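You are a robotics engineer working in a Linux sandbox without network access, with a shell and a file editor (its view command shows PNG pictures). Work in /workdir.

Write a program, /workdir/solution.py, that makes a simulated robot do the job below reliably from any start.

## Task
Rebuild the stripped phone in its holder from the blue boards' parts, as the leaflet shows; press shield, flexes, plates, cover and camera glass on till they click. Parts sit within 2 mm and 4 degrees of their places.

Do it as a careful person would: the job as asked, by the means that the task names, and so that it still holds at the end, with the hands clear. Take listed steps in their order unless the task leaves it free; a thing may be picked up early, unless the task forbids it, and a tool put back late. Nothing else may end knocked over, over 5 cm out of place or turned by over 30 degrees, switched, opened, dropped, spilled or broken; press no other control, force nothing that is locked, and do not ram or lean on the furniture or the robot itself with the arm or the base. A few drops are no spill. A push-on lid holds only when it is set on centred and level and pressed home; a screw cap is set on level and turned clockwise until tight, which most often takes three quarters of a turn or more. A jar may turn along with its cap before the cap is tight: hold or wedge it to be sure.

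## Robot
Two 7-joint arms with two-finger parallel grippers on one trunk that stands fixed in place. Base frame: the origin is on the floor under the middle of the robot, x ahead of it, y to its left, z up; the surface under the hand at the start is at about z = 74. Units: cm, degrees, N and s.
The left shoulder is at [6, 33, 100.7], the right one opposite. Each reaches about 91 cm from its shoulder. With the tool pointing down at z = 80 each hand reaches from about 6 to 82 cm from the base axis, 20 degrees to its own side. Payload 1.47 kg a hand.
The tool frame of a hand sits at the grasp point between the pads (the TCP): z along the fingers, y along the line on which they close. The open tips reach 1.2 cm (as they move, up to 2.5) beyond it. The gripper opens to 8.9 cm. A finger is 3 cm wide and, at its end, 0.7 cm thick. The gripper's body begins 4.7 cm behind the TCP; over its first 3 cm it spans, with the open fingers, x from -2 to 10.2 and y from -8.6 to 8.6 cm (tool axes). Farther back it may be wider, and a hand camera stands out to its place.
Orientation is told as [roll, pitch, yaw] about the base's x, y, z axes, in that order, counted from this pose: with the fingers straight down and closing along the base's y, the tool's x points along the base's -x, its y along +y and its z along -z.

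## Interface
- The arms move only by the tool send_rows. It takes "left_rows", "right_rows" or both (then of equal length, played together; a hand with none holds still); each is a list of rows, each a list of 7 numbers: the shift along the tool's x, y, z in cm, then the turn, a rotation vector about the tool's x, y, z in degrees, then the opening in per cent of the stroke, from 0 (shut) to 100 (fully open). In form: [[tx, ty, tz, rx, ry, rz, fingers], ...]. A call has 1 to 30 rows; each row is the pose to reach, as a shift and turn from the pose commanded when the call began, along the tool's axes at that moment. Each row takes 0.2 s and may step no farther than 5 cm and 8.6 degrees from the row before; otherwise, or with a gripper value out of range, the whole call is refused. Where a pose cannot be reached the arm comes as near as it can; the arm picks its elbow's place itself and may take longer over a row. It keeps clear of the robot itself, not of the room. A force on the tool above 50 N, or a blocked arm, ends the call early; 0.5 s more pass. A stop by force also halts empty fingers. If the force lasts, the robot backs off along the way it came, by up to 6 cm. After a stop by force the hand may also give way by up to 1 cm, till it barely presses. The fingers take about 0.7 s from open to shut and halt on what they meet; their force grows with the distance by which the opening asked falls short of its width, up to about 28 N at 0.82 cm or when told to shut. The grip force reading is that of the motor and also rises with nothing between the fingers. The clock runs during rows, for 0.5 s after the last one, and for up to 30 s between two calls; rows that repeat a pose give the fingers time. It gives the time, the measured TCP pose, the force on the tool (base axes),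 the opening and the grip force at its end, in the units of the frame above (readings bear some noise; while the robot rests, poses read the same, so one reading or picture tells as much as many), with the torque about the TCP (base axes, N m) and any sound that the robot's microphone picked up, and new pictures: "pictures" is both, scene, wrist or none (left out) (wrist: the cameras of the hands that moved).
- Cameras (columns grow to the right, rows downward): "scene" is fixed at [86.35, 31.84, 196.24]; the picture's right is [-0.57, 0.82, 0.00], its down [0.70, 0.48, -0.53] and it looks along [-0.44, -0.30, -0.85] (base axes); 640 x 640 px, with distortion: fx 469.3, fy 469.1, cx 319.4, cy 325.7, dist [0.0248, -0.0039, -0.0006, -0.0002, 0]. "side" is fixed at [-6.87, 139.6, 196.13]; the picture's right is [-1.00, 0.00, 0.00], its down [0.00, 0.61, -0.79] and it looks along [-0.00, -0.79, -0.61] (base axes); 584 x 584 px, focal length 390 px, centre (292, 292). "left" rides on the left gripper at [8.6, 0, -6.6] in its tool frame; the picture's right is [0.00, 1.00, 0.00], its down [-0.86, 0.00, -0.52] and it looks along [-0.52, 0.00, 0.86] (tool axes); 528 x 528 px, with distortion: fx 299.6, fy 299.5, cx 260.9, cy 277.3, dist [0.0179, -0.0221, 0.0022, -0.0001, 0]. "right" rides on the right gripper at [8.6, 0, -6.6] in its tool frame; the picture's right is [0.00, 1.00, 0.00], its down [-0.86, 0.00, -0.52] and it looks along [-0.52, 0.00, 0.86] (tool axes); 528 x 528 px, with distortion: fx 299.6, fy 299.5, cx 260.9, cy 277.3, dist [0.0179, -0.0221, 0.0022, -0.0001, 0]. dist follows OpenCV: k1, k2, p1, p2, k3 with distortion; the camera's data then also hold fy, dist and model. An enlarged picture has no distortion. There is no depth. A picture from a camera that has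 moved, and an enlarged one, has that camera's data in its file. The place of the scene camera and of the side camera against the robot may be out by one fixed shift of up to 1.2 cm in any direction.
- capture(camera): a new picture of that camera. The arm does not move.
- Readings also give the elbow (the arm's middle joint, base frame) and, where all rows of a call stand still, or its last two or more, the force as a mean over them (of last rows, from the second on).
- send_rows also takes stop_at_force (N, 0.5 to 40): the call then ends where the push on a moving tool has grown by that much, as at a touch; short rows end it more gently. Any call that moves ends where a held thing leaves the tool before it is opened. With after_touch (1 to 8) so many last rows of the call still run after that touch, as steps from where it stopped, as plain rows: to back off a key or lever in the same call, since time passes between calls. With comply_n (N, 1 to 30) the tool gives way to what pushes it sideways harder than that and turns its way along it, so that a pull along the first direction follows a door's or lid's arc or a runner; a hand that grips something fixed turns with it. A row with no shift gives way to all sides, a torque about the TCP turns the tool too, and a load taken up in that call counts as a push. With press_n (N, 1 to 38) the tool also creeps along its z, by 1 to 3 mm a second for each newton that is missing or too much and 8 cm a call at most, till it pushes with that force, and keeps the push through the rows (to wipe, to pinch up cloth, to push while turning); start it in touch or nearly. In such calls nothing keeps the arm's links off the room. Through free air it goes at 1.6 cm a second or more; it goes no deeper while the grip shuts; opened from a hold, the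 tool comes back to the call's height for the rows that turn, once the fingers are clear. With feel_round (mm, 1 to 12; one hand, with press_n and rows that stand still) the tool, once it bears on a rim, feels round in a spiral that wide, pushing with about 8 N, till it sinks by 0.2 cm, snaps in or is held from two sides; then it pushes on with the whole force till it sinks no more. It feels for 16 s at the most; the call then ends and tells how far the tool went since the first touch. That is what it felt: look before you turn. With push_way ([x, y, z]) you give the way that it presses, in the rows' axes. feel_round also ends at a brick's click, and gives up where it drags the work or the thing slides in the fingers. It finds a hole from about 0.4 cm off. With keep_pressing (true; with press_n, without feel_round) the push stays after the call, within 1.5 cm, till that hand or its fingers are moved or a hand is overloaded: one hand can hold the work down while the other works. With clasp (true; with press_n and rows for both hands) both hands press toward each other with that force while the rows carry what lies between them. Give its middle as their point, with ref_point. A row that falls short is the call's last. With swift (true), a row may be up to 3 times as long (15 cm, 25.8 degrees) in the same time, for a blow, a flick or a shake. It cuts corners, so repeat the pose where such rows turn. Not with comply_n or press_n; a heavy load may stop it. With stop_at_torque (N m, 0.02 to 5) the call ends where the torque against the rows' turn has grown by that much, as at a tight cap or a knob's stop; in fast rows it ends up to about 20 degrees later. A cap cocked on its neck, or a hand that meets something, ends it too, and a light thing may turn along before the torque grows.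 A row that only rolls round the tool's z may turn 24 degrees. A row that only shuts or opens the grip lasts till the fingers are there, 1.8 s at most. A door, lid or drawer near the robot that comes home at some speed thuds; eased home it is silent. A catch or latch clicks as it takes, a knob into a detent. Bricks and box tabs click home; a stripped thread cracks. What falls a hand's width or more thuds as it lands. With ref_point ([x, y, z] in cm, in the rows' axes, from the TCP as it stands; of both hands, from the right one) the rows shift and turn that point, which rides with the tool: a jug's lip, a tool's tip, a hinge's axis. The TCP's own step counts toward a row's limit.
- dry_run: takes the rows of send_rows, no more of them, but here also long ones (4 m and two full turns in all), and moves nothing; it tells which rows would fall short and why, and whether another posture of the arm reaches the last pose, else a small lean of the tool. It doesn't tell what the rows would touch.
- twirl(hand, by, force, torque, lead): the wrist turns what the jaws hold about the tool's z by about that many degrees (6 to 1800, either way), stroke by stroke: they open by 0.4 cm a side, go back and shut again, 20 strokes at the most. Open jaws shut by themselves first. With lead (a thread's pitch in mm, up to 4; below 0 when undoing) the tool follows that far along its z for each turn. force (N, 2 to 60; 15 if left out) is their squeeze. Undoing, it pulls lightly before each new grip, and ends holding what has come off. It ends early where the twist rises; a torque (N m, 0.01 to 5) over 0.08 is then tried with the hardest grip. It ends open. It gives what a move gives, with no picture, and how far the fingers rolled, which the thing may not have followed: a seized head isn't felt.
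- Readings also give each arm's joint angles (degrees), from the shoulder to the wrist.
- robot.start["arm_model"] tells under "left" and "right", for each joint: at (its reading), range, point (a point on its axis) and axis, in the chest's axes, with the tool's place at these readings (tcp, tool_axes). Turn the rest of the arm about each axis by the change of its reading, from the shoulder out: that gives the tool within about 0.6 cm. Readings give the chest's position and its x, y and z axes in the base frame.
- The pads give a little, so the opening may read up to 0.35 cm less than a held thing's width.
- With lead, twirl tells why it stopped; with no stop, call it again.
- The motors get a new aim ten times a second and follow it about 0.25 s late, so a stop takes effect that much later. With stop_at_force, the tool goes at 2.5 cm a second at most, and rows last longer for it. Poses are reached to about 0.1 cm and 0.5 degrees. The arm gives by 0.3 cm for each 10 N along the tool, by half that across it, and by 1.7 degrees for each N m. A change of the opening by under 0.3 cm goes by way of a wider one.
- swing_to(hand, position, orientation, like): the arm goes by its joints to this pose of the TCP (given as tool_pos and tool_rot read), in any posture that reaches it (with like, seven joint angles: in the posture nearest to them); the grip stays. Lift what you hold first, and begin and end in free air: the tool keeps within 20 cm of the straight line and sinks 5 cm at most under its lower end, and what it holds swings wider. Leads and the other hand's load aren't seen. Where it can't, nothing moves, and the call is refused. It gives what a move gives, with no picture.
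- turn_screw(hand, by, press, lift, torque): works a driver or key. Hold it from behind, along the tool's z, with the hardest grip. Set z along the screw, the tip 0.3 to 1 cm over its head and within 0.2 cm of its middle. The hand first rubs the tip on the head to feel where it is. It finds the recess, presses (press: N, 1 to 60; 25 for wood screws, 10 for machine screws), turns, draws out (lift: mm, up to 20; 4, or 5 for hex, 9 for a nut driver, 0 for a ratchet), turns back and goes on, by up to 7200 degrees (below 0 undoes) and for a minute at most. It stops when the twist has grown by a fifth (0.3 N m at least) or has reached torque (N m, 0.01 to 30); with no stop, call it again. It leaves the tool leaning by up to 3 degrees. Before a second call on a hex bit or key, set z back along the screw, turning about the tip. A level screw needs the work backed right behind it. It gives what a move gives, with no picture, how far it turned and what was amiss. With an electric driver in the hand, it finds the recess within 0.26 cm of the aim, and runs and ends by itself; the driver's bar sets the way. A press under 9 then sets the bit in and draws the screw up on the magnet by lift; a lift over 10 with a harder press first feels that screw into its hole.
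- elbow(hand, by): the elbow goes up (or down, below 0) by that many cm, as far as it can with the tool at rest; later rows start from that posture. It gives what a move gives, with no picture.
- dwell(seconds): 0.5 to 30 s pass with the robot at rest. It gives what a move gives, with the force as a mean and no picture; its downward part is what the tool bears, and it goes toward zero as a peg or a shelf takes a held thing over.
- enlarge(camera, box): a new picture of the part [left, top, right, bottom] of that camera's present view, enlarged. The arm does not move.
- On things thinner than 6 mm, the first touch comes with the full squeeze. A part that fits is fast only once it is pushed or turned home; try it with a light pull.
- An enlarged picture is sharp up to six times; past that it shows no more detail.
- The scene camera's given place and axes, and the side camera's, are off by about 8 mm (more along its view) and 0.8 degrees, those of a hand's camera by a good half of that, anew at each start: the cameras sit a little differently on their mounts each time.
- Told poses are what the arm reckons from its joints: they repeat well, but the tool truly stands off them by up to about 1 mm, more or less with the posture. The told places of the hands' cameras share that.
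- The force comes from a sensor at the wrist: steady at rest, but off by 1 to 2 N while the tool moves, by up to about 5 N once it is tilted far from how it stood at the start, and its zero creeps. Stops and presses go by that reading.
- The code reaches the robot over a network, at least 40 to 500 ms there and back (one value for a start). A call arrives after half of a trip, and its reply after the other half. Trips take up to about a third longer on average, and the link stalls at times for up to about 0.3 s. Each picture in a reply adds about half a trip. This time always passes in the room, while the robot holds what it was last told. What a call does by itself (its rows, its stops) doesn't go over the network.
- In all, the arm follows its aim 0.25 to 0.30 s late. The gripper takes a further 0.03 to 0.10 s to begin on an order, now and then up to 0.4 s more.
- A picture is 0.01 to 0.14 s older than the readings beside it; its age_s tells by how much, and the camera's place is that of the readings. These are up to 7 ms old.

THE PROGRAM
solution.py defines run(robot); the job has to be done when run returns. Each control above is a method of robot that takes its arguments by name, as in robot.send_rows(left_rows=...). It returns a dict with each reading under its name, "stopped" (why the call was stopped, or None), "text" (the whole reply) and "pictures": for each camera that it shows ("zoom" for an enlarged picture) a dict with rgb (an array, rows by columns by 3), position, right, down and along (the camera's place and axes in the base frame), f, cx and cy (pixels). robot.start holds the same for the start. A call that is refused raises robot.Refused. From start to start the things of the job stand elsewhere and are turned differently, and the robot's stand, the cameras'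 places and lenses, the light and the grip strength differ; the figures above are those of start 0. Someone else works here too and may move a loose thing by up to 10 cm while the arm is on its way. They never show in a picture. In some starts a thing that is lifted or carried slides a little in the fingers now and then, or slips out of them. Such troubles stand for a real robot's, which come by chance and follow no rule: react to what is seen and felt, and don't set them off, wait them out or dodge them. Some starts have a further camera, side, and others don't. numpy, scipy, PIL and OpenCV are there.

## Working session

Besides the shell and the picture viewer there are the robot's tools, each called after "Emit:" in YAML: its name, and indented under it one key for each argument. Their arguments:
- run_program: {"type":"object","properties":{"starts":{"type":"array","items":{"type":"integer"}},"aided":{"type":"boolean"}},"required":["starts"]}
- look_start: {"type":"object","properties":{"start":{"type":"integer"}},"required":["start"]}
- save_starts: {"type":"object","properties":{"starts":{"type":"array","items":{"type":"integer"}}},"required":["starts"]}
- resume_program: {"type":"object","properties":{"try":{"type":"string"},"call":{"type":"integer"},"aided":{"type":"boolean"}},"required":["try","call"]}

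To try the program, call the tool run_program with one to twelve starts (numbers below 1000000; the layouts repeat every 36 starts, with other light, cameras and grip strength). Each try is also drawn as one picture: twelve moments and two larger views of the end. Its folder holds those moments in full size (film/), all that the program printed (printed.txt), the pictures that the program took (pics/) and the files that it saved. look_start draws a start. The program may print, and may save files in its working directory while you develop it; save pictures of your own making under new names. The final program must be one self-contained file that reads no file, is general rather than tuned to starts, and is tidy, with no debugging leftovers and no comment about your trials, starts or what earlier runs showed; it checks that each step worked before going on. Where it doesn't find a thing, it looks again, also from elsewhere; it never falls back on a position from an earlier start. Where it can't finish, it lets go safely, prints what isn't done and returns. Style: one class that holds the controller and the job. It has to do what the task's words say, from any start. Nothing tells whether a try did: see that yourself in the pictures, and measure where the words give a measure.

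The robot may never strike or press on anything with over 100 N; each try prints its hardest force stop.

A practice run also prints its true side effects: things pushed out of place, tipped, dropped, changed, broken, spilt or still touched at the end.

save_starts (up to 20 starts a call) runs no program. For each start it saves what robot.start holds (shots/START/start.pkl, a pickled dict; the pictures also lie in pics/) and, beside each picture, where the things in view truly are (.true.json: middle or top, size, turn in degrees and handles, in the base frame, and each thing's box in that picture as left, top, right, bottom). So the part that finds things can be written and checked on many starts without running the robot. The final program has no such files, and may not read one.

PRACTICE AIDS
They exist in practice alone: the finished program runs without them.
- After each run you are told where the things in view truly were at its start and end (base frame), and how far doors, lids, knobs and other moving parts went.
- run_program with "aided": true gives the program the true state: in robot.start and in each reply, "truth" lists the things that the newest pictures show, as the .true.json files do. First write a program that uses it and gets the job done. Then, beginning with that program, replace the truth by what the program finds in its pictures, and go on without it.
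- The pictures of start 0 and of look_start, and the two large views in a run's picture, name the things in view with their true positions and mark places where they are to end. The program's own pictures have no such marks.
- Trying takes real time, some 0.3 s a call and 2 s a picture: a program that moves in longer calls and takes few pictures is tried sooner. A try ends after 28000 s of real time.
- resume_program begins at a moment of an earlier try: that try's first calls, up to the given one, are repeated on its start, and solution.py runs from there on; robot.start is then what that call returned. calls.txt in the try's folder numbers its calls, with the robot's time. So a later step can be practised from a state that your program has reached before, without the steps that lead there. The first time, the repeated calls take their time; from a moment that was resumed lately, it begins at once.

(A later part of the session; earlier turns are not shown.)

View /workdir/tmp/a.png

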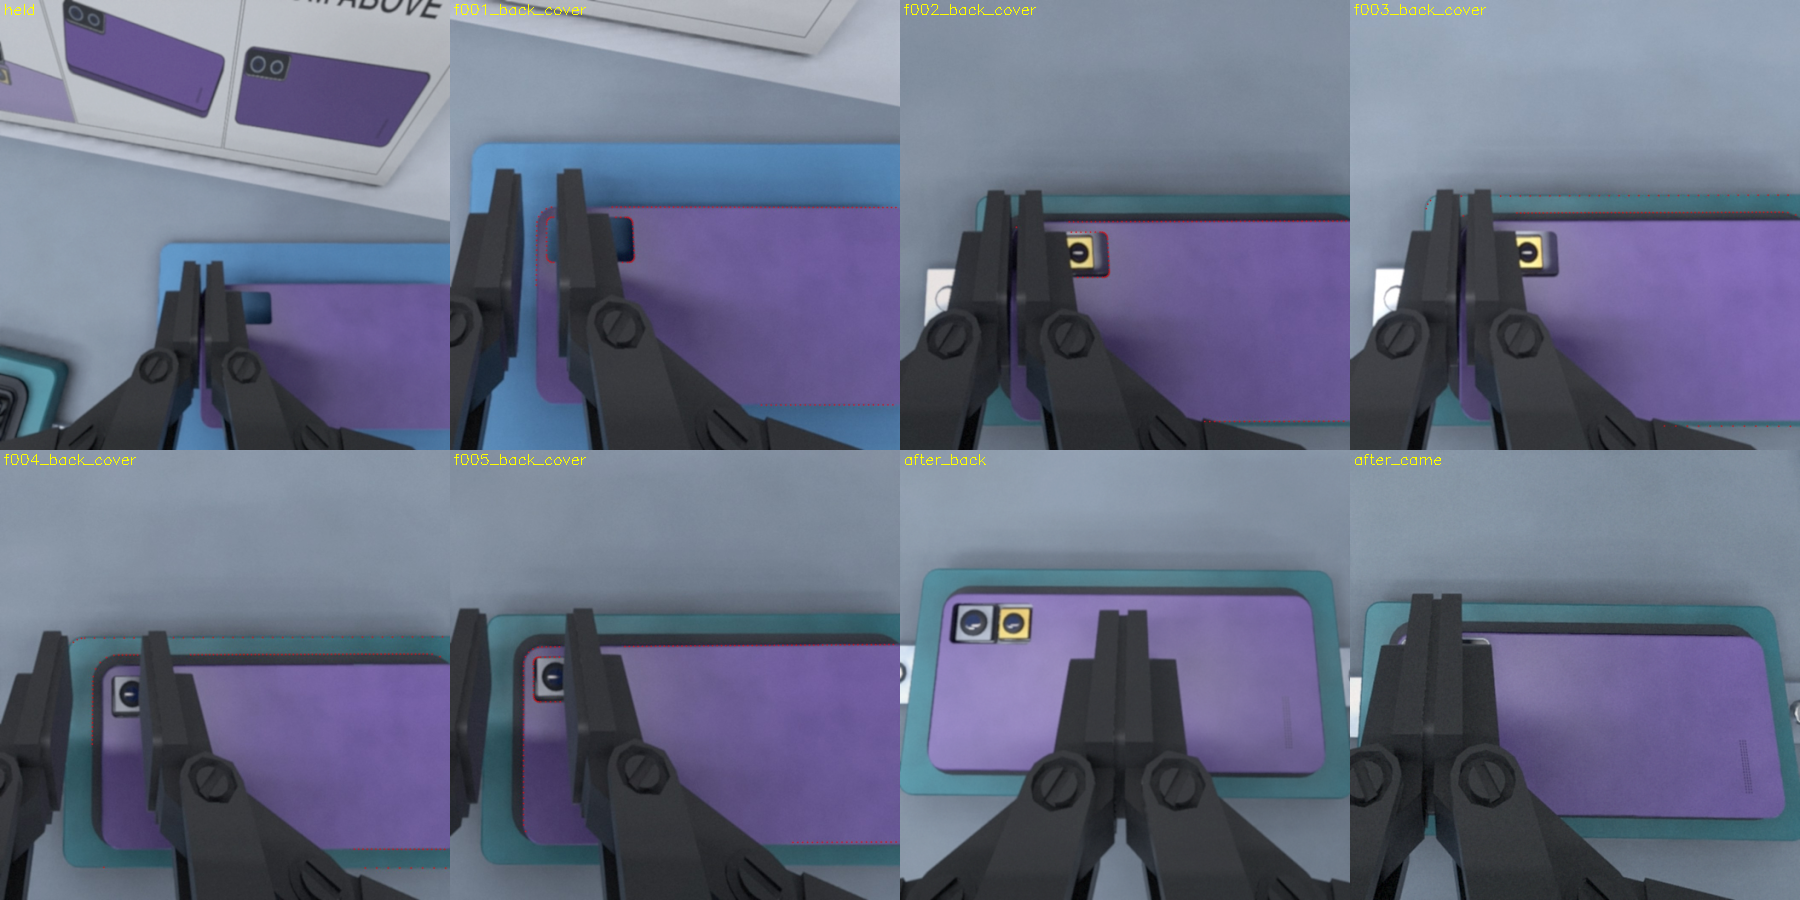

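```bash
cd /workdir && ls && cat core.py
```

```text
an1.py
arm.py
base_explore.py
cal0.py
cal1.py
cal2.py
core.py
core_v1.py
dev.py
ev.py
ex_top.py
fit0.py
m1.py
m2.py
mk.py
mont.py
off.py
pics
runs
shots
solution.py
start0
tmp
vis0.py
"""Rebuilds a stripped phone in its holder from the parts on the two blue boards.

Each hand leans 45 degrees outward and grips with the low corner of its pads, which
puts its camera right above the part. Parts, phone and fingers are measured by fitting
their outlines to enlarged pictures; heights are taken by touch.

Poses are 4 x 4 matrices in cm. A thing's own axes: u along the phone toward its dock,
v across it toward the cameras' side, w up.
"""
from types import SimpleNamespace as Record

import cv2
import numpy as np
from scipy.ndimage import gaussian_filter1d, maximum_filter, maximum_filter1d
from scipy.spatial.transform import Rotation

SIDE = {"left": 1, "right": -1}
STROKE = 8.88
LEAN = 45
POSTURE = (15, 10, 0, 120, -30, 25, 40)
TABLE = 74.0
BOARD_THICKNESS = 0.5
PEDESTAL = 0.8
FLOOR_HEIGHT = 1.65

# A shape is (u, v, length, breadth, corner radius, bottom, top); the first is the body.
# home: place on the board. seat: what the part rests on, and where.
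# grip: (u, v, w) of the pads' corner. width: what lies between the pads.
# drop: how far above its seat the part is let go. clicks: where it is pressed.
PARTS = {
    "main board": dict(
        hand="left", home=(-3.0, -4.0), seat=("phone", -3.85, -0.8, 0), pocket=True,
        shapes=[(0, 0, 2.7, 3.6, 0.06, 0, 0.15), (-0.5, 0, 1.2, 1.6, 0.04, 0.15, 0.3),
                (0.95, 1.1, 0.64, 1.04, 0.15, 0.15, 0.3), (0.95, -1.1, 0.64, 1.04, 0.15, 0.15, 0.3)],
        grip=(0, 0.45, -0.04), width=2.7, clear=0.18, spots=[(-0.5, 0, 0.3)]),
    "dock board": dict(
        hand="right", home=(-6.6, -11.5), seat=("phone", 5.25, 0, 0), pocket=True,
        shapes=[(0, 0, 2.3, 1.6, 0.06, 0, 0.14), (-0.76, 0.3, 0.64, 1.04, 0.15, 0.14, 0.28),
                (0.77, 0, 0.74, 0.86, 0.15, 0.14, 0.45)],
        grip=(0, 0, -0.04), width=2.3, clear=0.25, spots=[(0.77, 0, 0.45)]),
    "front camera": dict(
        hand="left", home=(0.0, -11.5), seat=("phone", -5.95, -2.05, 0), pocket=True,
        shapes=[(0, 0, 0.9, 0.9, 0.06, 0, 0.5), (0, 0, 0.7, 0.7, 0, 0.5, 0.5)],
        grip=(0, 0, 0.22), width=0.9, clear=0.25, spots=[(0, 0, 0.5)]),
    "ear speaker": dict(
        hand="left", home=(-4.2, -11.5), seat=("phone", -5.95, -0.2, 0), pocket=True,
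        shapes=[(0, 0, 0.9, 1.5, 0.06, 0, 0.45), (0, 0, 0.7, 1.3, 0, 0.45, 0.45)],
        grip=(0, 0.3, 0.2), width=0.9, clear=0.25, spots=[(0, 0, 0.45)]),
    "wide camera": dict(
        hand="left", home=(4.2, -7.6), seat=("phone", -4.25, 1.95, 0), pocket=True,
        shapes=[(0, 0, 1.1, 1.1, 0.06, 0, 0.6), (0, 0, 0.8, 0.8, 0.4, 0.6, 0.75)],
        grip=(0, 0, 0.24), width=1.1, clear=0.18, spots=[(0, 0, 0.75)]),
    "main camera": dict(
        hand="left", home=(4.2, -11.5), seat=("phone", -5.75, 1.95, 0), pocket=True,
        shapes=[(0, 0, 1.3, 1.3, 0.06, 0, 0.6), (0, 0, 1.0, 1.0, 0.5, 0.6, 0.75)],
        grip=(0, -0.48, 0.36), width=1.3, clear=0.66, spots=[(0, 0, 0.75)]),
    "coin motor": dict(
        hand="right", home=(3.2, -11.5), seat=("phone", 4.61, 2.05, 0), pocket=True,
        shapes=[(0, 0, 1.0, 1.0, 0.5, 0, 0.4), (0, 0, 0.71, 0.71, 0.355, 0.4, 0.4)],
        grip=(0, 0, 0.06), width=1.0, clear=0.18, spots=[(0, 0, 0.4)]),
    "headphone jack": dict(
        hand="right", home=(7.2, -11.5), seat=("phone", 5.87, 1.95, 0), pocket=True,
        shapes=[(0, 0, 1.1, 0.9, 0.06, 0, 0.5), (0.395, 0, 0.19, 0.8, 0, 0.5, 0.5)],
        grip=(0, 0, 0.26), width=1.1, clear=0.43, spots=[(0, 0, 0.5)]),
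    "speaker box": dict(
        hand="right", home=(-1.2, -11.5), seat=("phone", 5.25, -2.0, 0), pocket=True,
        shapes=[(0, 0, 2.3, 1.3, 0.06, 0, 0.5), (0, 0, 2.1, 1.1, 0, 0.5, 0.5),
                (-0.36, 0, 1.22, 0.87, 0.33, 0.5, 0.5), (0.735, 0, 0.38, 0.38, 0.19, 0.5, 0.5)],
        grip=(0, 0, 0.22), width=2.3, clear=0.25, spots=[(0, 0, 0.5)]),
    "battery": dict(
        hand="right", home=(-5.2, -5.4), seat=("phone", 0.8, -0.35, 0), pocket=True,
        shapes=[(0, 0, 6.0, 4.6, 0.1, 0, 0.45), (-2.72, 0, 0.54, 4.56, 0, 0.45, 0.45),
                (0.85, -0.93, 3.56, 2.4, 0.2, 0.45, 0.45), (0.85, -0.93, 3.44, 2.28, 0.16, 0.45, 0.45)],
        grip=(0, -0.2, 0.15), width=6.0, clear=0.18, spots=[(0, 0, 0.45)]),
    "chip shield": dict(
        hand="left", home=(3.0, -3.2), seat=("main board", -0.5, 0, 0.3),
        shapes=[(0, 0, 1.46, 1.86, 0.1, -0.15, 0.12)],
        grip=(0, 0.35, -0.08), width=1.46, clear=0.18, spots=[(0, 0, 0.12)], clicks=True),
    "charging coil": dict(
        hand="right", home=(5.0, -6.1), seat=("battery", 0.85, -0.93, 0.45),
        shapes=[(0, 0, 3.4, 2.3, 0.3, 0, 0.1)],
        grip=(0, 0, -0.06), width=3.4, clear=0.06, spots=[(0, 0, 0.1)]),
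    "battery flex": dict(
        hand="right", home=(5.6, -1.1), seat=("main board", 1.82, -1.1, 0.45),
        shapes=[(0, 0, 2.2, 0.85, 0.1, 0, 0.1), (0.8, 0, 0.42, 0.62, 0.1, 0.1, 0.1),
                (-0.87, 0, 0.45, 0.85, 0.05, 0.1, 0.1)],
        grip=(0, 0, -0.06), width=2.2, clear=0.05, spots=[(-0.87, 0, 0.1)], clicks=True),
    "long flex": dict(
        hand="right", home=(-4.0, 0.3), seat=("main board", 4.65, 1.1, 0.45),
        shapes=[(0, 0, 7.85, 0.85, 0.1, 0, 0.1), (-3.69, 0, 0.46, 0.85, 0.05, 0.1, 0.1),
                (3.69, 0, 0.46, 0.85, 0.05, 0.1, 0.1)],
        grip=(0, 0, -0.08), width=7.85, clear=0.05, spots=[(-3.7, 0, 0.1), (3.7, 0, 0.1)], clicks=True),
    "dock plate": dict(
        hand="left", home=(3.6, 4.0), seat=("phone", 5.3, 0, 0.62),
        shapes=[(0, 0, 2.4, 5.3, 0.25, 0, 0.16), (0.7, 1.14, 0.32, 0.32, 0.16, 0.16, 0.16),
                (0.7, -1.07, 0.32, 0.32, 0.16, 0.16, 0.16), (-0.36, 2.03, 0.98, 0.165, 0, 0.16, 0.16),
                (-0.36, -2.03, 0.98, 0.165, 0, 0.16, 0.16)],
        grip=(0, 0, -0.05), width=2.4, clear=0.0, spots=[(0.3, 0, 0.16)], clicks=True),
    "board plate": dict(
        hand="left", home=(-2.2, 3.0), seat=("phone", -4.45, -0.65, 0.62),
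        shapes=[(0, 0, 4.1, 3.9, 0.25, 0, 0.16), (-1.5, 1.62, 0.32, 0.32, 0.16, 0.16, 0.16),
                (-1.5, -0.53, 0.32, 0.32, 0.16, 0.16, 0.16), (0.38, 1.4, 2.38, 0.11, 0, 0.16, 0.16),
                (0.38, -1.41, 2.38, 0.11, 0, 0.16, 0.16)],
        grip=(0, 0, -0.05), width=4.1, clear=0.0, spots=[(-1.0, 0.4, 0.16)], clicks=True),
    "back cover": dict(
        hand="right", home=(0.0, 8.5), seat=("phone", 0, 0, 0),
        shapes=[(0, 0, 13.6, 6.0, 0.6, 0, 0.93), (-4.98, 1.92, 2.96, 1.47, 0.2, 0.93, 0.93)],
        grip=(-6.63, 1.92, 0.5), width=0.34, clear=0.78, spots=[(0, 0, 0.93)], clicks=True),
    "camera glass": dict(
        hand="left", home=(0.0, 10.55), seat=("back cover", -5.0, 1.95, 0.8),
        shapes=[(0, 0, 3.28, 1.78, 0.3, 0.13, 0.34), (-0.73, 0, 1.06, 1.06, 0.53, 0.34, 0.34),
                (0.73, 0, 0.88, 0.88, 0.44, 0.34, 0.34)],
        grip=(0, 0, 0.1), width=3.28, clear=0.16, spots=[(0, 0, 0.34)], clicks=True),
}
BOARDS = {"left": (0, 0, 12.8, 27.8, 0.6, 0, 0), "right": (0, 0, 18.8, 27.8, 0.6, 0, 0)}
HOLDER = (0, 0, 16.5, 8.3, 0.6, -0.28, -0.28)
BEZEL = (0, 0, 14.47, 6.88, 1.0, -0.28, 0)
RIM = (0, 0, 13.11, 5.49, 0.6, 0, 0.22)
RIB_HEIGHT = 0.15
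POCKET_PLAY = 0.06
BEVEL = 0.025


def frame(x=0.0, y=0.0, z=0.0, rx=0.0, ry=0.0, rz=0.0):
    """The pose with this shift and this rotation vector, in degrees."""
    pose = np.eye(4)
    pose[:3, :3] = Rotation.from_rotvec([rx, ry, rz], degrees=True).as_matrix()
    pose[:3, 3] = x, y, z
    return pose


def between(start, end):
    """The shift and rotation vector that lead from start to end, in start's axes."""
    step = np.linalg.inv(start) @ end
    return np.r_[step[:3, 3], Rotation.from_matrix(step[:3, :3]).as_rotvec(degrees=True)]


def apply(pose, points):
    return np.asarray(points, float) @ pose[:3, :3].T + pose[:3, 3]


def yaw_of(pose):
    return np.degrees(np.arctan2(pose[1, 0], pose[0, 0]))


def level(pose, height=None):
    """The same place and heading without tilt, at another height if one is given."""
    return frame(*pose[:2, 3], pose[2, 3] if height is None else height, rz=yaw_of(pose))


def finger_length(gap):
    """How far the tips reach beyond the TCP; the fingers swing on an arc."""
    return np.sqrt(30.25 - (gap / 2 - 0.894) ** 2) - 2.99


def corner(gap, lean=LEAN):
    """The level frame midway between the pads' low corners, in the tool's frame."""
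    c, s = np.cos(np.radians(lean)), np.sin(np.radians(lean))
    return np.array([[0, c, s, -1.5], [1, 0, 0, 0], [0, s, -c, finger_length(gap)], [0, 0, 0, 1]])


def tool_for(place, gap, lean=LEAN):
    return place @ np.linalg.inv(corner(gap, lean))


def outline(shapes, inward=False, walls=False, sign=0, spacing=0.15):
    """Edge points as rows: place, normal, tangent, depth of the wall below, sign of contrast."""
    rows = []
    for u, v, length, breadth, radius, bottom, top in shapes:
        half = np.array([length, breadth]) / 2 - radius
        marks = []
        for angle in np.arange(4) * np.pi / 2:
            normal = np.round([np.cos(angle), np.sin(angle)])
            along = np.array([-normal[1], normal[0]])
            run = abs(along) @ half - 0.04
            if run > 0:
                for t in np.linspace(-run, run, max(int(2 * run / spacing), 8)):
                    marks.append((normal * (half + radius) + t * along, normal))
            if radius > 0.155:
                for turn in angle + np.radians([9, 27, 45, 63, 81]):
                    ray = np.array([np.cos(turn), np.sin(turn)])
                    marks.append(((normal + along) * half + radius * ray, ray))
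        for point, normal in marks:
            normal = -normal if inward else normal
            rows.append([u + point[0], v + point[1], top, *normal, 0, -normal[1], normal[0], 0,
                         (top - bottom) * walls, sign])
    return np.array(rows)


def finger_outline(gap):
    """The fingers' edges that the hand camera sees against the table, in the tool's frame."""
    length, rows = finger_length(gap), []
    c, s = np.cos(np.radians(38.5)), np.sin(np.radians(38.5))
    for side in (-1, 1):
        face, inward = side * (gap / 2 + 0.013), (0, -side, 0)
        rows += [(x, face, length - 0.089, *inward, 1, 0, 0) for x in np.linspace(-1.1, 1.1, 16)]
        rows += [(-1.49, face, length - z, *inward, 0, 0, 1) for z in np.linspace(0.5, 3.0, 16)]
        rows += [(1.142 + 0.4 * c, face + side * y, length - 0.348 + 0.4 * s, c, 0, s, 0, 1, 0)
                 for y in np.linspace(0.2, 0.45, 8)]
        rows += [(1.542, face + side * 0.667, length - z, 0, side, 0, 0, 0, 1) for z in np.linspace(0.5, 1.3, 6)]
    return np.c_[rows, np.zeros(len(rows)), np.ones(len(rows))]


def moved(pose, edges):
    out = edges.copy()
    out[:, 0:3] = apply(pose, edges[:, 0:3])
    out[:, 3:6] = edges[:, 3:6] @ pose[:3, :3].T
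    out[:, 6:9] = edges[:, 6:9] @ pose[:3, :3].T
    return out


def block(pose, shape, margin=0.0):
    """A shape as a box that hides what lies behind it: its middle's pose and half sizes."""
    u, v, length, breadth, _, bottom, top = shape
    return pose @ frame(u, v, (bottom + top) / 2), np.array([length / 2 + margin, breadth / 2 + margin, (top - bottom) / 2])


def hidden(points, eye, blocks):
    """Which points cannot be seen from the eye."""
    out = np.zeros(points.shape[:-1], bool)
    for pose, half in blocks:
        inverse = np.linalg.inv(pose)
        start = apply(inverse, points)
        way = apply(inverse, eye) - start + 1e-9
        a, b = (-half - start) / way, (half - start) / way
        out |= np.minimum(a, b).max(-1).clip(0) < np.maximum(a, b).min(-1).clip(None, 1)
    return out


def project(shot, points):
    local = apply(np.linalg.inv(shot.camera), points)
    x, y = (local[..., :2] / local[..., 2:].clip(0.1)).clip(-1.5, 1.5).T
    k1, k2, p1, p2, k3 = shot.dist
    r = x * x + y * y
    gain = 1 + r * (k1 + r * (k2 + r * k3))
    warped = np.array([x * gain + 2 * p1 * x * y + p2 * (r + 2 * x * x), y * gain + p1 * (r + 2 * y * y) + 2 * p2 * x * y])
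    return warped.T * shot.focal + shot.centre


def in_view(shot, pixels, margin=4):
    return ((pixels > margin) & (pixels < np.array(shot.image.shape[1::-1]) - 1 - margin)).all(-1)


def sample(image, pixels):
    pixels = pixels.astype(np.float32)
    return cv2.remap(image, pixels[..., 0], pixels[..., 1], cv2.INTER_LINEAR, borderMode=cv2.BORDER_REPLICATE)


def sight(shot, edges, pose, blocks):
    """Where a model's visible edges fall in a picture, and how they move with its pose."""
    eye = shot.camera[:3, 3]
    points, normals = edges[:, 0:3].copy(), edges[:, 3:6]
    facing = ((apply(np.linalg.inv(pose), eye) - points) * normals).sum(1) > 0
    points[:, 2] -= facing * edges[:, 9]
    seen = in_view(shot, project(shot, apply(pose, points)))
    seen &= ~hidden(apply(pose, points + 0.04 * normals + [0, 0, 0.01]), eye, [*shot.blocks, *blocks])
    points, edges = points[seen], edges[seen]
    pixels = project(shot, apply(pose, points))
    along = project(shot, apply(pose, points + 0.01 * edges[:, 6:9])) - pixels
    along /= np.linalg.norm(along, axis=1, keepdims=True)
    across = along[:, ::-1] * [-1, 1]
    across *= np.sign(((project(shot, apply(pose, points + 0.01 * edges[:, 3:6])) - pixels) * across).sum(1))[:, None]
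    slopes = np.stack([((project(shot, apply(pose @ frame(*step), points)) - pixels) * across).sum(1) / 1e-3
                       for step in 1e-3 * np.eye(6)], 1)
    return Record(shot=shot, pixels=pixels, along=along, across=across, slopes=slopes, sign=edges[:, 10], index=np.flatnonzero(seen))


def contrast(view, reach):
    """Edge strength at every half pixel along each edge point's normal, reach pixels to either side."""
    offsets = np.arange(-2 * reach - 8, 2 * reach + 9) / 2
    line = view.pixels[:, None] + offsets[:, None] * view.across[:, None]
    profile = sum(sample(view.shot.image, line + k * view.along[:, None]) for k in (-3, -1.5, 0, 1.5, 3)) / 5
    slope = 2 * gaussian_filter1d(profile, 2, axis=1, order=1)[:, 8:-8]
    signed = (view.sign[:, None] * slope.sum(2) / 1.7).clip(0)
    return np.where(view.sign[:, None] == 0, np.linalg.norm(slope, axis=2), signed)


def fit(shots, edges, guess, reach, spread, blocks=()):
    """Fits an edge model's pose to pictures; returns it with the share of edges that were found.

    reach: how far to search in up to three of the six freedoms. spread: how far each may be off.
    """
    pose, reach, spread = guess, np.array(reach, float), np.array(spread, float)
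    axes, free = np.flatnonzero(reach), np.flatnonzero(spread)

    def views():
        return [view for view in (sight(shot, edges, pose, blocks) for shot in shots) if len(view.pixels) > 5]

    for _ in range(2 if len(axes) else 0):
        seen = views()
        if not seen:
            return guess, 0.0
        slopes = np.vstack([view.slopes[:, axes] for view in seen])
< truncated lines 320-370 >
...ixels)
        twice = ((cv2.Sobel(image, -1, 1, 0) + 1j * cv2.Sobel(image, -1, 0, 1)) ** 2).sum(2) / 64
        size = np.sqrt(abs(twice)) + 1e-9
        field += seen * twice / (size * (size + 0.02))
        count += seen
    field = (field / count.clip(1)).astype(np.complex64)
    radius = int(np.linalg.norm(edges[:, :2], axis=1).max() * scale) + 4
    scores = []
    for yaw in yaws:
        turned = moved(frame(rz=yaw), edges)
        cells = np.rint(turned[:, :2] * scale).astype(int) + radius
        kernel = np.zeros((2 * radius + 1,) * 2, np.complex64)
        np.add.at(kernel, (cells[:, 1], cells[:, 0]), (turned[:, 3] + 1j * turned[:, 4]) ** 2 / len(edges))
        scores.append(sum(cv2.filter2D(f(field).copy(), -1, f(kernel).copy(), borderType=cv2.BORDER_CONSTANT)
                          for f in (np.real, np.imag)))
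    score, turn = np.max(scores, 0), np.argmax(scores, 0)
    cells = np.argwhere(score == maximum_filter(score, scale + 1))
    cells = sorted(map(tuple, cells), key=lambda cell: -score[cell])[:30]
    return [(float(score[cell]), frame(*ground[cell], rz=yaws[turn[cell]])) for cell in cells]


class PhoneBuilder:
    """Moves the arms, measures with the hand cameras and does the job."""

    def __init__(self, robot):
        self.robot = robot
        self.reading = robot.start
        self.parts = {name: Record(**{"name": name, "pocket": False, "clicks": False, "pose": None, **entry})
                      for name, entry in PARTS.items()}
        self.aim = {hand: self.tool(hand) for hand in SIDE}
        self.opening = dict.fromkeys(SIDE, STROKE)
        self.mount = {hand: np.linalg.inv(self.tool(hand)) @ self.camera_of(robot.start["pictures"][hand]) for hand in SIDE}
        self.phone = {}
        self.floor = {}
        self.board = {}
        self.fitted = {"phone": np.eye(4)}
        self.active = None

    # Arms

    def tool(self, hand):
        pose = frame(*self.reading[hand + "_tool_pos"])
        turn = Rotation.from_euler("xyz", self.reading[hand + "_tool_rot"], degrees=True)
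        pose[:3, :3] = turn.as_matrix() @ np.diag([-1, 1, -1])
        return pose

    def gap(self, hand):
        return self.reading[hand + "_finger_gap"]

    def tip(self, hand):
        return self.tool(hand) @ corner(self.gap(hand))

    def move(self, hand, *legs, **options):
        """Runs legs of (tool pose, opening in cm, cm a row); tells whether the last pose was reached."""
        path, here = [], self.aim[hand]
        for target, opening, pace in legs:
            way = between(here, target)
            count = int(max(1, np.ceil(np.linalg.norm(way[:3]) / pace - 1e-6), np.ceil(np.linalg.norm(way[3:]) / 8)))
            path += [(here @ frame(*(way * k / count)), opening) for k in range(1, count + 1)]
            here = target
        for first in range(0, len(path), 30):
            chunk = path[first:first + 30]
            rows = [[*between(self.aim[hand], pose).tolist(), float(np.clip(100 * opening / STROKE, 0, 100))]
                    for pose, opening in chunk]
            self.reading = self.robot.send_rows(**{hand + "_rows": rows}, **options)
            self.aim[hand], self.opening[hand] = chunk[-1]
            if self.reading["stopped"] or "out of reach" in self.reading["text"]:
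                self.aim[hand] = self.tool(hand)
                return False
        return True

    def touch(self, hand, expected, leeway):
        """Lowers the fingers gently on a surface about expected high; returns its height or None."""
        opening, tip = self.opening[hand], self.aim[hand] @ corner(self.gap(hand))
        near, beyond = (tool_for(level(tip, expected + d), self.gap(hand)) for d in (leeway, -leeway))
        if self.move(hand, (near, opening, 0.5), (beyond, opening, 0.1), stop_at_force=2):
            return None
        return self.tip(hand)[2, 3]

    def swing(self, hand, target, like):
        turn = Rotation.from_matrix(target[:3, :3] @ np.diag([-1, 1, -1])).as_euler("xyz", degrees=True)
        self.reading = self.robot.swing_to(hand=hand, position=target[:3, 3].tolist(), orientation=turn.tolist(), like=list(like))
        self.aim[hand] = target

    def lift(self, hand, height, opening=None, pace=0.6):
        self.move(hand, (frame(z=height) @ self.aim[hand], self.opening[hand] if opening is None else opening, pace))

    def travel(self, hand, target, opening, pace=4.9):
        """Goes over to a tool pose by way of the greater height; the last swing sheds what the rows have strayed."""
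        here = self.aim[hand]
        rise = max(target[2, 3] - here[2, 3], 0)
        legs = [(frame(z=rise) @ here, self.opening[hand], 2)] if rise > 0.2 else []
        if not self.move(hand, *legs, (target, opening, pace)):
            return False
        self.swing(hand, target, self.reading[hand + "_joint angles"])
        return True

    def park(self, hand):
        opening = self.opening[hand]
        rest = tool_for(frame(52, 30 * SIDE[hand], TABLE + 16, rz=-90), opening, 31)
        self.move(hand, (frame(z=3) @ self.aim[hand], opening, 4), (rest, opening, 4.9))

    def use(self, hand):
        """Takes the other hand out of the way."""
        if self.active not in (None, hand):
            self.park(self.active)
        self.active = hand

    # Cameras

    @staticmethod
    def camera_of(picture):
        pose = frame(*picture["position"])
        pose[:3, :3] = Rotation.from_matrix(np.stack([picture[k] for k in ("right", "down", "along")], 1)).as_matrix()
        return pose

    def shot(self, hand, picture):
        tool, gap = self.tool(hand), self.gap(hand)
        length = finger_length(gap)
        blocks = [(tool @ frame(0, side * (gap / 2 + y), length - z), np.array(half)) for side in (-1, 1)
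                  for y, z, half in ((0.34, 2.95, (1.58, 0.39, 3.0)), (0.9, 3.5, (0.95, 0.5, 3.0)), (0.9, 6.5, (1.9, 1.9, 2.3)))]
        return Record(image=np.sqrt(picture["rgb"].astype(np.float32) / 255), tool=tool, blocks=blocks,
                      camera=tool @ self.mount[hand], dist=picture.get("dist", np.zeros(5)),
                      focal=np.array([picture["f"], picture.get("fy", picture["f"])]),
                      centre=np.array([picture["cx"], picture["cy"]]))

    def capture(self, hand):
        return self.shot(hand, self.robot.capture(camera=hand)["pictures"][hand])

    def look(self, hand, point, size):
        """An enlarged picture that shows a square of this size around a point."""
        lens = self.robot.start["pictures"][hand]
        x, y, z = apply(np.linalg.inv(self.tool(hand) @ self.mount[hand]), point)
        width = lens["rgb"].shape[0]
        side = int(np.clip(max(size, 8) * lens["f"] / z, width / 6, width))
        left, top = (int(np.clip(c + lens["f"] * t / z - side / 2, 0, width - side)) for c, t in ((lens["cx"], x), (lens["cy"], y)))
        reply = self.robot.enlarge(camera=hand, box=[left, top, left + side, top + side])
        return self.shot(hand, reply["pictures"]["zoom"])

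    def calibrate(self, hand):
        """Finds how the camera sits on its mount from the fingers' outline."""
        shot = self.look(hand, apply(self.tool(hand), [0, 0, 1.2]), self.gap(hand) + 4)
        shot.blocks = []
        edges = moved(np.linalg.inv(self.mount[hand]), finger_outline(self.gap(hand)))
        pose, quality = fit([shot], edges, shot.camera, (1, 1, 1, 0, 0, 0), (0.5, 0.5, 0.5, 0.1, 0.1, 0.4))
        self.mount[hand] = self.mount[hand] @ np.linalg.inv(pose) @ shot.camera
        return quality > 0.6

    def board_outline(self, hand):
        edges = [outline([BOARDS[hand]], spacing=0.4)]
        edges += [moved(frame(*part.home, PEDESTAL), outline(part.shapes[:1], spacing=0.4))
                  for part in self.parts.values() if part.hand == hand]
        return np.vstack(edges)

    def phone_outline(self):
        """The edges of the phone as far as it is built, and the boxes that hide some of them."""
        pockets = [(*part.seat[1:3], part.shapes[0][2] + POCKET_PLAY, part.shapes[0][3] + POCKET_PLAY, 0.1, 0, RIB_HEIGHT)
                   for part in self.parts.values() if part.pocket and part.name not in self.fitted]
        edges = np.vstack([outline([BEZEL], walls=True, sign=1), outline([HOLDER], spacing=0.4)]
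                          + [outline([pocket], inward=True, walls=True, sign=1) for pocket in pockets])
        length, breadth = RIM[2:4]
        walls = [(s * (length / 2 + 0.1), 0, 0.2, breadth, 0, 0, RIM[6]) for s in (-1, 1)]
        walls += [(0, s * (breadth / 2 + 0.1), length, 0.2, 0, 0, RIM[6]) for s in (-1, 1)]
        boxes = [block(np.eye(4), wall) for wall in walls]
        boxes += [block(pose, self.parts[name].shapes[0], 0.04) for name, pose in self.fitted.items() if name != "phone"]
        return edges, boxes

    def measure_phone(self, hand, blocks=(), reach=0.15, spread=(0.1, 0.1, 0.05, 0.1, 0.1, 0.2)):
        edges, boxes = self.phone_outline()
        guess = self.phone[hand]
        boxes = [(guess @ pose, half) for pose, half in boxes]
        shot = self.look(hand, guess[:3, 3], 17)
        pose, quality = fit([shot], edges, guess, (reach, reach, 0, 0, 0, 4 * reach), spread, [*boxes, *blocks])
        return pose if quality > 0.5 else None

    # The job

    def survey(self, hand):
        """Calibrates a hand's camera and finds its board and the phone."""
        self.swing(hand, tool_for(frame(60, 18 * SIDE[hand], TABLE + 21, rz=-90), 5, 31), POSTURE)
        self.move(hand, (self.aim[hand], 6, 1))
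        self.calibrate(hand)
        shot = self.capture(hand)
        yaws = np.arange(-136, -43, 2)
        edges = self.board_outline(hand)
        _, pose = search([shot], edges, [68, 18 * SIDE[hand], TABLE + 0.8], 36, yaws, 4)[0]
        pose = level(pose, TABLE + BOARD_THICKNESS)
        self.board[hand], _ = fit([shot], edges, pose, (0.6, 0.6, 0, 0, 0, 2), (1, 1, 0, 0, 0, 3))
        edges = self.phone_outline()[0]
        _, pose = search([shot], edges, [72, 5, TABLE + FLOOR_HEIGHT], 25, yaws, 6)[0]
        self.phone[hand], _ = fit([shot], edges, pose, (0.4, 0.4, 0, 0, 0, 2), (1, 1, 0, 0, 0, 3))

    def study(self, hand):
        """Takes the heights of a hand's board and of the phone's floor by touch, and measures the phone."""
        self.use(hand)
        self.travel(hand, tool_for(self.board[hand] @ frame(0, -9 if hand == "right" else -8, 3), 1), 1)
        self.board[hand][2, 3] = self.touch(hand, self.board[hand][2, 3], 0.3)
        self.travel(hand, tool_for(level(self.phone[hand]) @ frame(0.8, -0.3, 1.6), 1), 1)
        pose = self.phone[hand] = self.measure_phone(hand, reach=0.4, spread=(0.5, 0.5, 0.3, 0.5, 0.5, 2))
        self.floor[hand] = self.touch(hand, pose[2, 3], 0.3) - pose[2, 3]
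        self.lift(hand, 2)
        for part in self.parts.values():
            if part.hand == hand:
                part.pose = self.board[hand] @ frame(*part.home, PEDESTAL)

    def seat_of(self, part):
        """The part's place in the phone's frame."""
        return self.fitted[part.seat[0]] @ frame(*part.seat[1:])

    def felt(self, hand, pose):
        """A pose seen in the phone, made level and set to the height at which the fingers meet it."""
        return level(frame(z=self.floor[hand]) @ pose)

    def goal(self, part, phone):
        return self.felt(part.hand, phone @ self.seat_of(part))

    def holds(self, part):
        return abs(self.gap(part.hand) - part.width) < 0.2 and self.reading[part.hand + "_gripper_force"] > 2.5

    def pick(self, part):
        """Measures a part where it lies and lifts it; returns its pose in the tool's frame."""
        hand, width = part.hand, part.width
        wide = min(width + 0.7, STROKE)
        self.travel(hand, tool_for(level(part.pose @ frame(*part.grip), part.pose[2, 3] + 1.6), width), wide)
        shot = self.look(hand, part.pose[:3, 3], max(part.shapes[0][2:4]) + 2)
        part.pose, quality = fit([shot], outline(part.shapes), part.pose, (0.5, 0.5, 0, 0, 0, 2), (1, 1, 0, 0, 0, 0.5))
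        target = tool_for(part.pose @ frame(*part.grip), width)
        squeeze = max(width - 0.3, 0) if width > 0.6 else 0
        self.move(hand, (frame(z=1) @ target, wide, 1), (target, wide, 0.5), *[(target, wide, 1)] * 3, (target, squeeze, 1))
        held = np.linalg.inv(self.tool(hand)) @ part.pose
        print("    grip", between(part.pose, self.tip(hand)))
        self.move(hand, (frame(z=0.3) @ target, squeeze, 0.3), (frame(z=1.8) @ target, squeeze, 0.8))
        return held if self.holds(part) else None

    def place(self, part, held):
        hand, squeeze = part.hand, self.opening[part.hand]
        hover = 1.2 - part.shapes[0][5] - 0.6 * self.seat_of(part)[2, 3]
        self.travel(hand, frame(z=hover) @ self.goal(part, self.phone[hand]) @ np.linalg.inv(held), squeeze, 3)
        shot = self.look(hand, (self.tool(hand) @ held)[:3, 3], max(part.shapes[0][2:4]) + 2)
        pivot, sag = frame(*part.grip), 2 if part.width < 0.6 else 0
        pose, quality = fit([shot], moved(np.linalg.inv(pivot), outline(part.shapes)), shot.tool @ held @ pivot,
                            (0.1, 0.3, 0, 0, 0, 1), (0.1, 0.3, 0, sag, sag, 0.3))
        pose = pose @ np.linalg.inv(pivot)
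        held = np.linalg.inv(shot.tool) @ pose
        phone = self.measure_phone(hand, [block(pose, part.shapes[0], 0.05)])
        goal = self.goal(part, phone)
        drop = max(part.clear - (np.linalg.inv(held) @ corner(part.width))[2, 3], 0.02)
        target = frame(z=drop) @ goal @ np.linalg.inv(held)
        self.move(hand, (frame(z=0.4) @ target, squeeze, 0.4), (target, squeeze, 0.2))
        print("    down", between(goal, self.tool(hand) @ held), round(drop, 2))
        ajar = part.width + 0.4
        self.move(hand, (target, ajar, 1), (frame(z=1.0) @ target, ajar, 0.5), (frame(z=1.3) @ target, min(ajar + 1.5, STROKE), 1))

    def inspect(self, part):
        hand = part.hand
        seat = self.seat_of(part)
        phone = self.measure_phone(hand)
        shot = self.look(hand, (phone @ seat)[:3, 3], max(part.shapes[0][2:4]) + 2)
        pose, quality = fit([shot], outline(part.shapes), phone @ seat, (0.3, 0.3, 0, 0, 0, 4), (0.2, 0.2, 0, 0, 0, 3))
        self.fitted[part.name] = level(np.linalg.inv(phone) @ pose, seat[2, 3])
        part.pose = self.felt(hand, pose)
        return between(phone @ seat, pose)

    def fit_part(self, part):
        self.use(part.hand)
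        held = self.pick(part)
        if held is None:
            print("LOST", part.name)
            return False
        self.place(part, held)
        self.inspect(part)
        return True

    def prepare(self):
        for hand in SIDE:
            self.survey(hand)
        self.active = "left"
        for hand in ("right", "left"):
            self.study(hand)

    def work(self):
        self.prepare()
        for part in self.parts.values():
            self.fit_part(part)


def run(robot):
    PhoneBuilder(robot).work()
```

```bash
cd /workdir && cat dev.py mk.py m1.py
```

```text
# ---------------- debugging harness ----------------
import pickle, base64, time, zlib
np.set_printoptions(suppress=True, linewidth=200, precision=3)
_fit = fit; _n = [0]; TAG = ['']
def overlay(shot, edges, pose, blocks):
    im = np.ascontiguousarray((shot.image ** 1.5 * 255).astype('u1')[..., ::-1])
    v = sight(shot, edges, pose, blocks)
    im = cv2.resize(im, None, fx=2, fy=2, interpolation=cv2.INTER_CUBIC)
    for p in v.pixels: cv2.circle(im, tuple(np.rint((p * 2 + .5) * 16).astype(int)), 20, (0, 0, 255), -1, cv2.LINE_AA, 4)
    return im
def fit(shots, edges, guess, reach, spread, blocks=()):
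    pose, q = _fit(shots, edges, guess, reach, spread, blocks); _n[0] += 1
    name = f'f{_n[0]:03d}_{TAG[0]}'
    print(f'  fit {name} q={q:.2f} d={between(guess, pose)} at {pose[:3,3]} {yaw_of(pose):.2f}')
    cv2.imwrite(name + '.jpg', np.hstack([overlay(s, edges, pose, blocks) for s in shots]), [1, 88])
    ss = [{**vars(s), 'image': np.rint(s.image ** 2 * 255).astype('u1')} for s in shots]
    pickle.dump((ss, edges, guess, reach, spread, blocks, pose, q), open(name + '.pkl', 'wb'))
    return pose, q
USUAL = ('t:', 'left_', 'right_', 'chest', 'left joints allow', 'right joints allow', 'stopped in')
class Spy:
    def __init__(s, robot, n=0): s._r = robot; s.start = robot.start; s.Refused = robot.Refused; s.n = n
    def __getattr__(s, k):
        f = getattr(s._r, k)
        def g(**kw):
            r = f(**kw); s.n += 1
            if k in ('capture', 'enlarge'): return r
            h = kw.get('hand') or ('left' if 'left_rows' in kw else 'right')
            o = Record(reading=r); T = PhoneBuilder.tool(o, h) @ corner(r[h + '_finger_gap'])
            e = between(level(T), T)[3:5]
            print(f"#{s.n} t{r['t']} {h[0]} tip {T[:3,3]} yaw {yaw_of(T):.1f} tilt {e.round(1)} gap {r[h+'_finger_gap']} {r[h+'_gripper_force']}N F {r[h+'_ft_force']}", str(r['stopped'] or '')[:75], *[l[:260] for l in r['text'].split('\n') if l and not l.strip().startswith(USUAL) and 'joints allow' not in l])
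            return r
        return g
KEEP = ('aim', 'opening', 'mount', 'correction', 'phone', 'floor', 'board', 'fitted', 'active')
class Dev(PhoneBuilder):
    def __init__(s, robot):
        st = pickle.loads(zlib.decompress(base64.b64decode(STATE))) if STATE else None
        spy = Spy(robot, st['n'] if st else 0)
        if st: spy.start = {**robot.start, 'pictures': {h: {**p, 'rgb': np.zeros((528, 528, 3), 'u1')} for h, p in st['lens'].items()}}
        super().__init__(spy)
        if st:
            for k, v in st['vars'].items(): setattr(s, k, v)
            for n, p in st['poses'].items(): s.parts[n].pose = p
    def save(s, name):
        st = dict(n=s.robot.n, vars={k: v for k, v in vars(s).items() if k not in ('robot', 'reading', 'parts')}, poses={n: p.pose for n, p in s.parts.items()},
                  lens={h: {k: v for k, v in s.robot.start['pictures'][h].items() if k != 'rgb'} for h in SIDE})
        pickle.dump(st, open(f'state_{s.robot.n:03d}.pkl', 'wb')); print(f'== {name}: state {s.robot.n} t={s.reading["t"]}')
    def fit_part(s, part):
        s.save(part.name); TAG[0] = part.name.replace(' ', '_'); return super().fit_part(part)
    def inspect(s, part, *a, **k):
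        r = super().inspect(part, *a, **k); print('RESULT', part.name, r); return r
    def snap(s, hand, point, size, name):
        sh = s.look(hand, point, size); cv2.imwrite(name + '.png', (sh.image ** 1.5 * 255).astype('u1')[..., ::-1]); return sh
# python3 mk.py            -> final program
# python3 mk.py main.py [state.pkl] -> debug build with that run()
import sys,base64,zlib
s=open('core.py').read()
if len(sys.argv)>1:
    st=base64.b64encode(zlib.compress(open(sys.argv[2],'rb').read())).decode() if len(sys.argv)>2 else ''
    s+=f'\nSTATE={st!r}\n'+open('dev.py').read()+'\n'+open(sys.argv[1]).read()
open('solution.py','w').write(s); compile(s,'solution.py','exec')
class X(Dev):
    def feel(s,part,forces=(10,20,30)):
        h=part.hand
        for spot in part.spots:
            p=part.pose@frame(*spot)
            s.travel(h,tool_for(frame(z=1)@p,0.1),0.1); z=s.touch(h,p[2,3]+.2,.45); print('HEIGHT',part.name,None if z is None else round(z-p[2,3],3))
            if part.clicks and z is not None:
                for F in forces:
                    if 'snap' in s.reading['text']: print(repr(s.reading.get('heard'))); break
                    T=s.aim[h]; s.move(h,*[(T,.1,1)]*10,press_n=F,push_way=(-T[2,:3]).tolist(),comply_n=2)
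                    print('   PRESS',F,between(p,s.tip(h)),s.reading[h+'_ft_force']); s.aim[h]=s.tool(h)
            s.lift(h,3.5); s.aim[h]=s.tool(h)
    def place(s,part,held):
        if 'cover' in part.name:
            for c in ('scene','side'):
                box={'scene':[110,380,230,500],'side':[60,230,180,350]}[c]
            s.snap(part.hand,part.pose[:3,3],24,'held')
        super().place(part,held)
def run(robot):
    b=X(robot); P=b.parts
    for n in ('back cover','camera glass'):
        if b.fit_part(P[n]): b.feel(P[n])
        b.snap(P[n].hand,b.phone['left'][:3,3],17,'after_'+n[:4])
    b.save('end')
```

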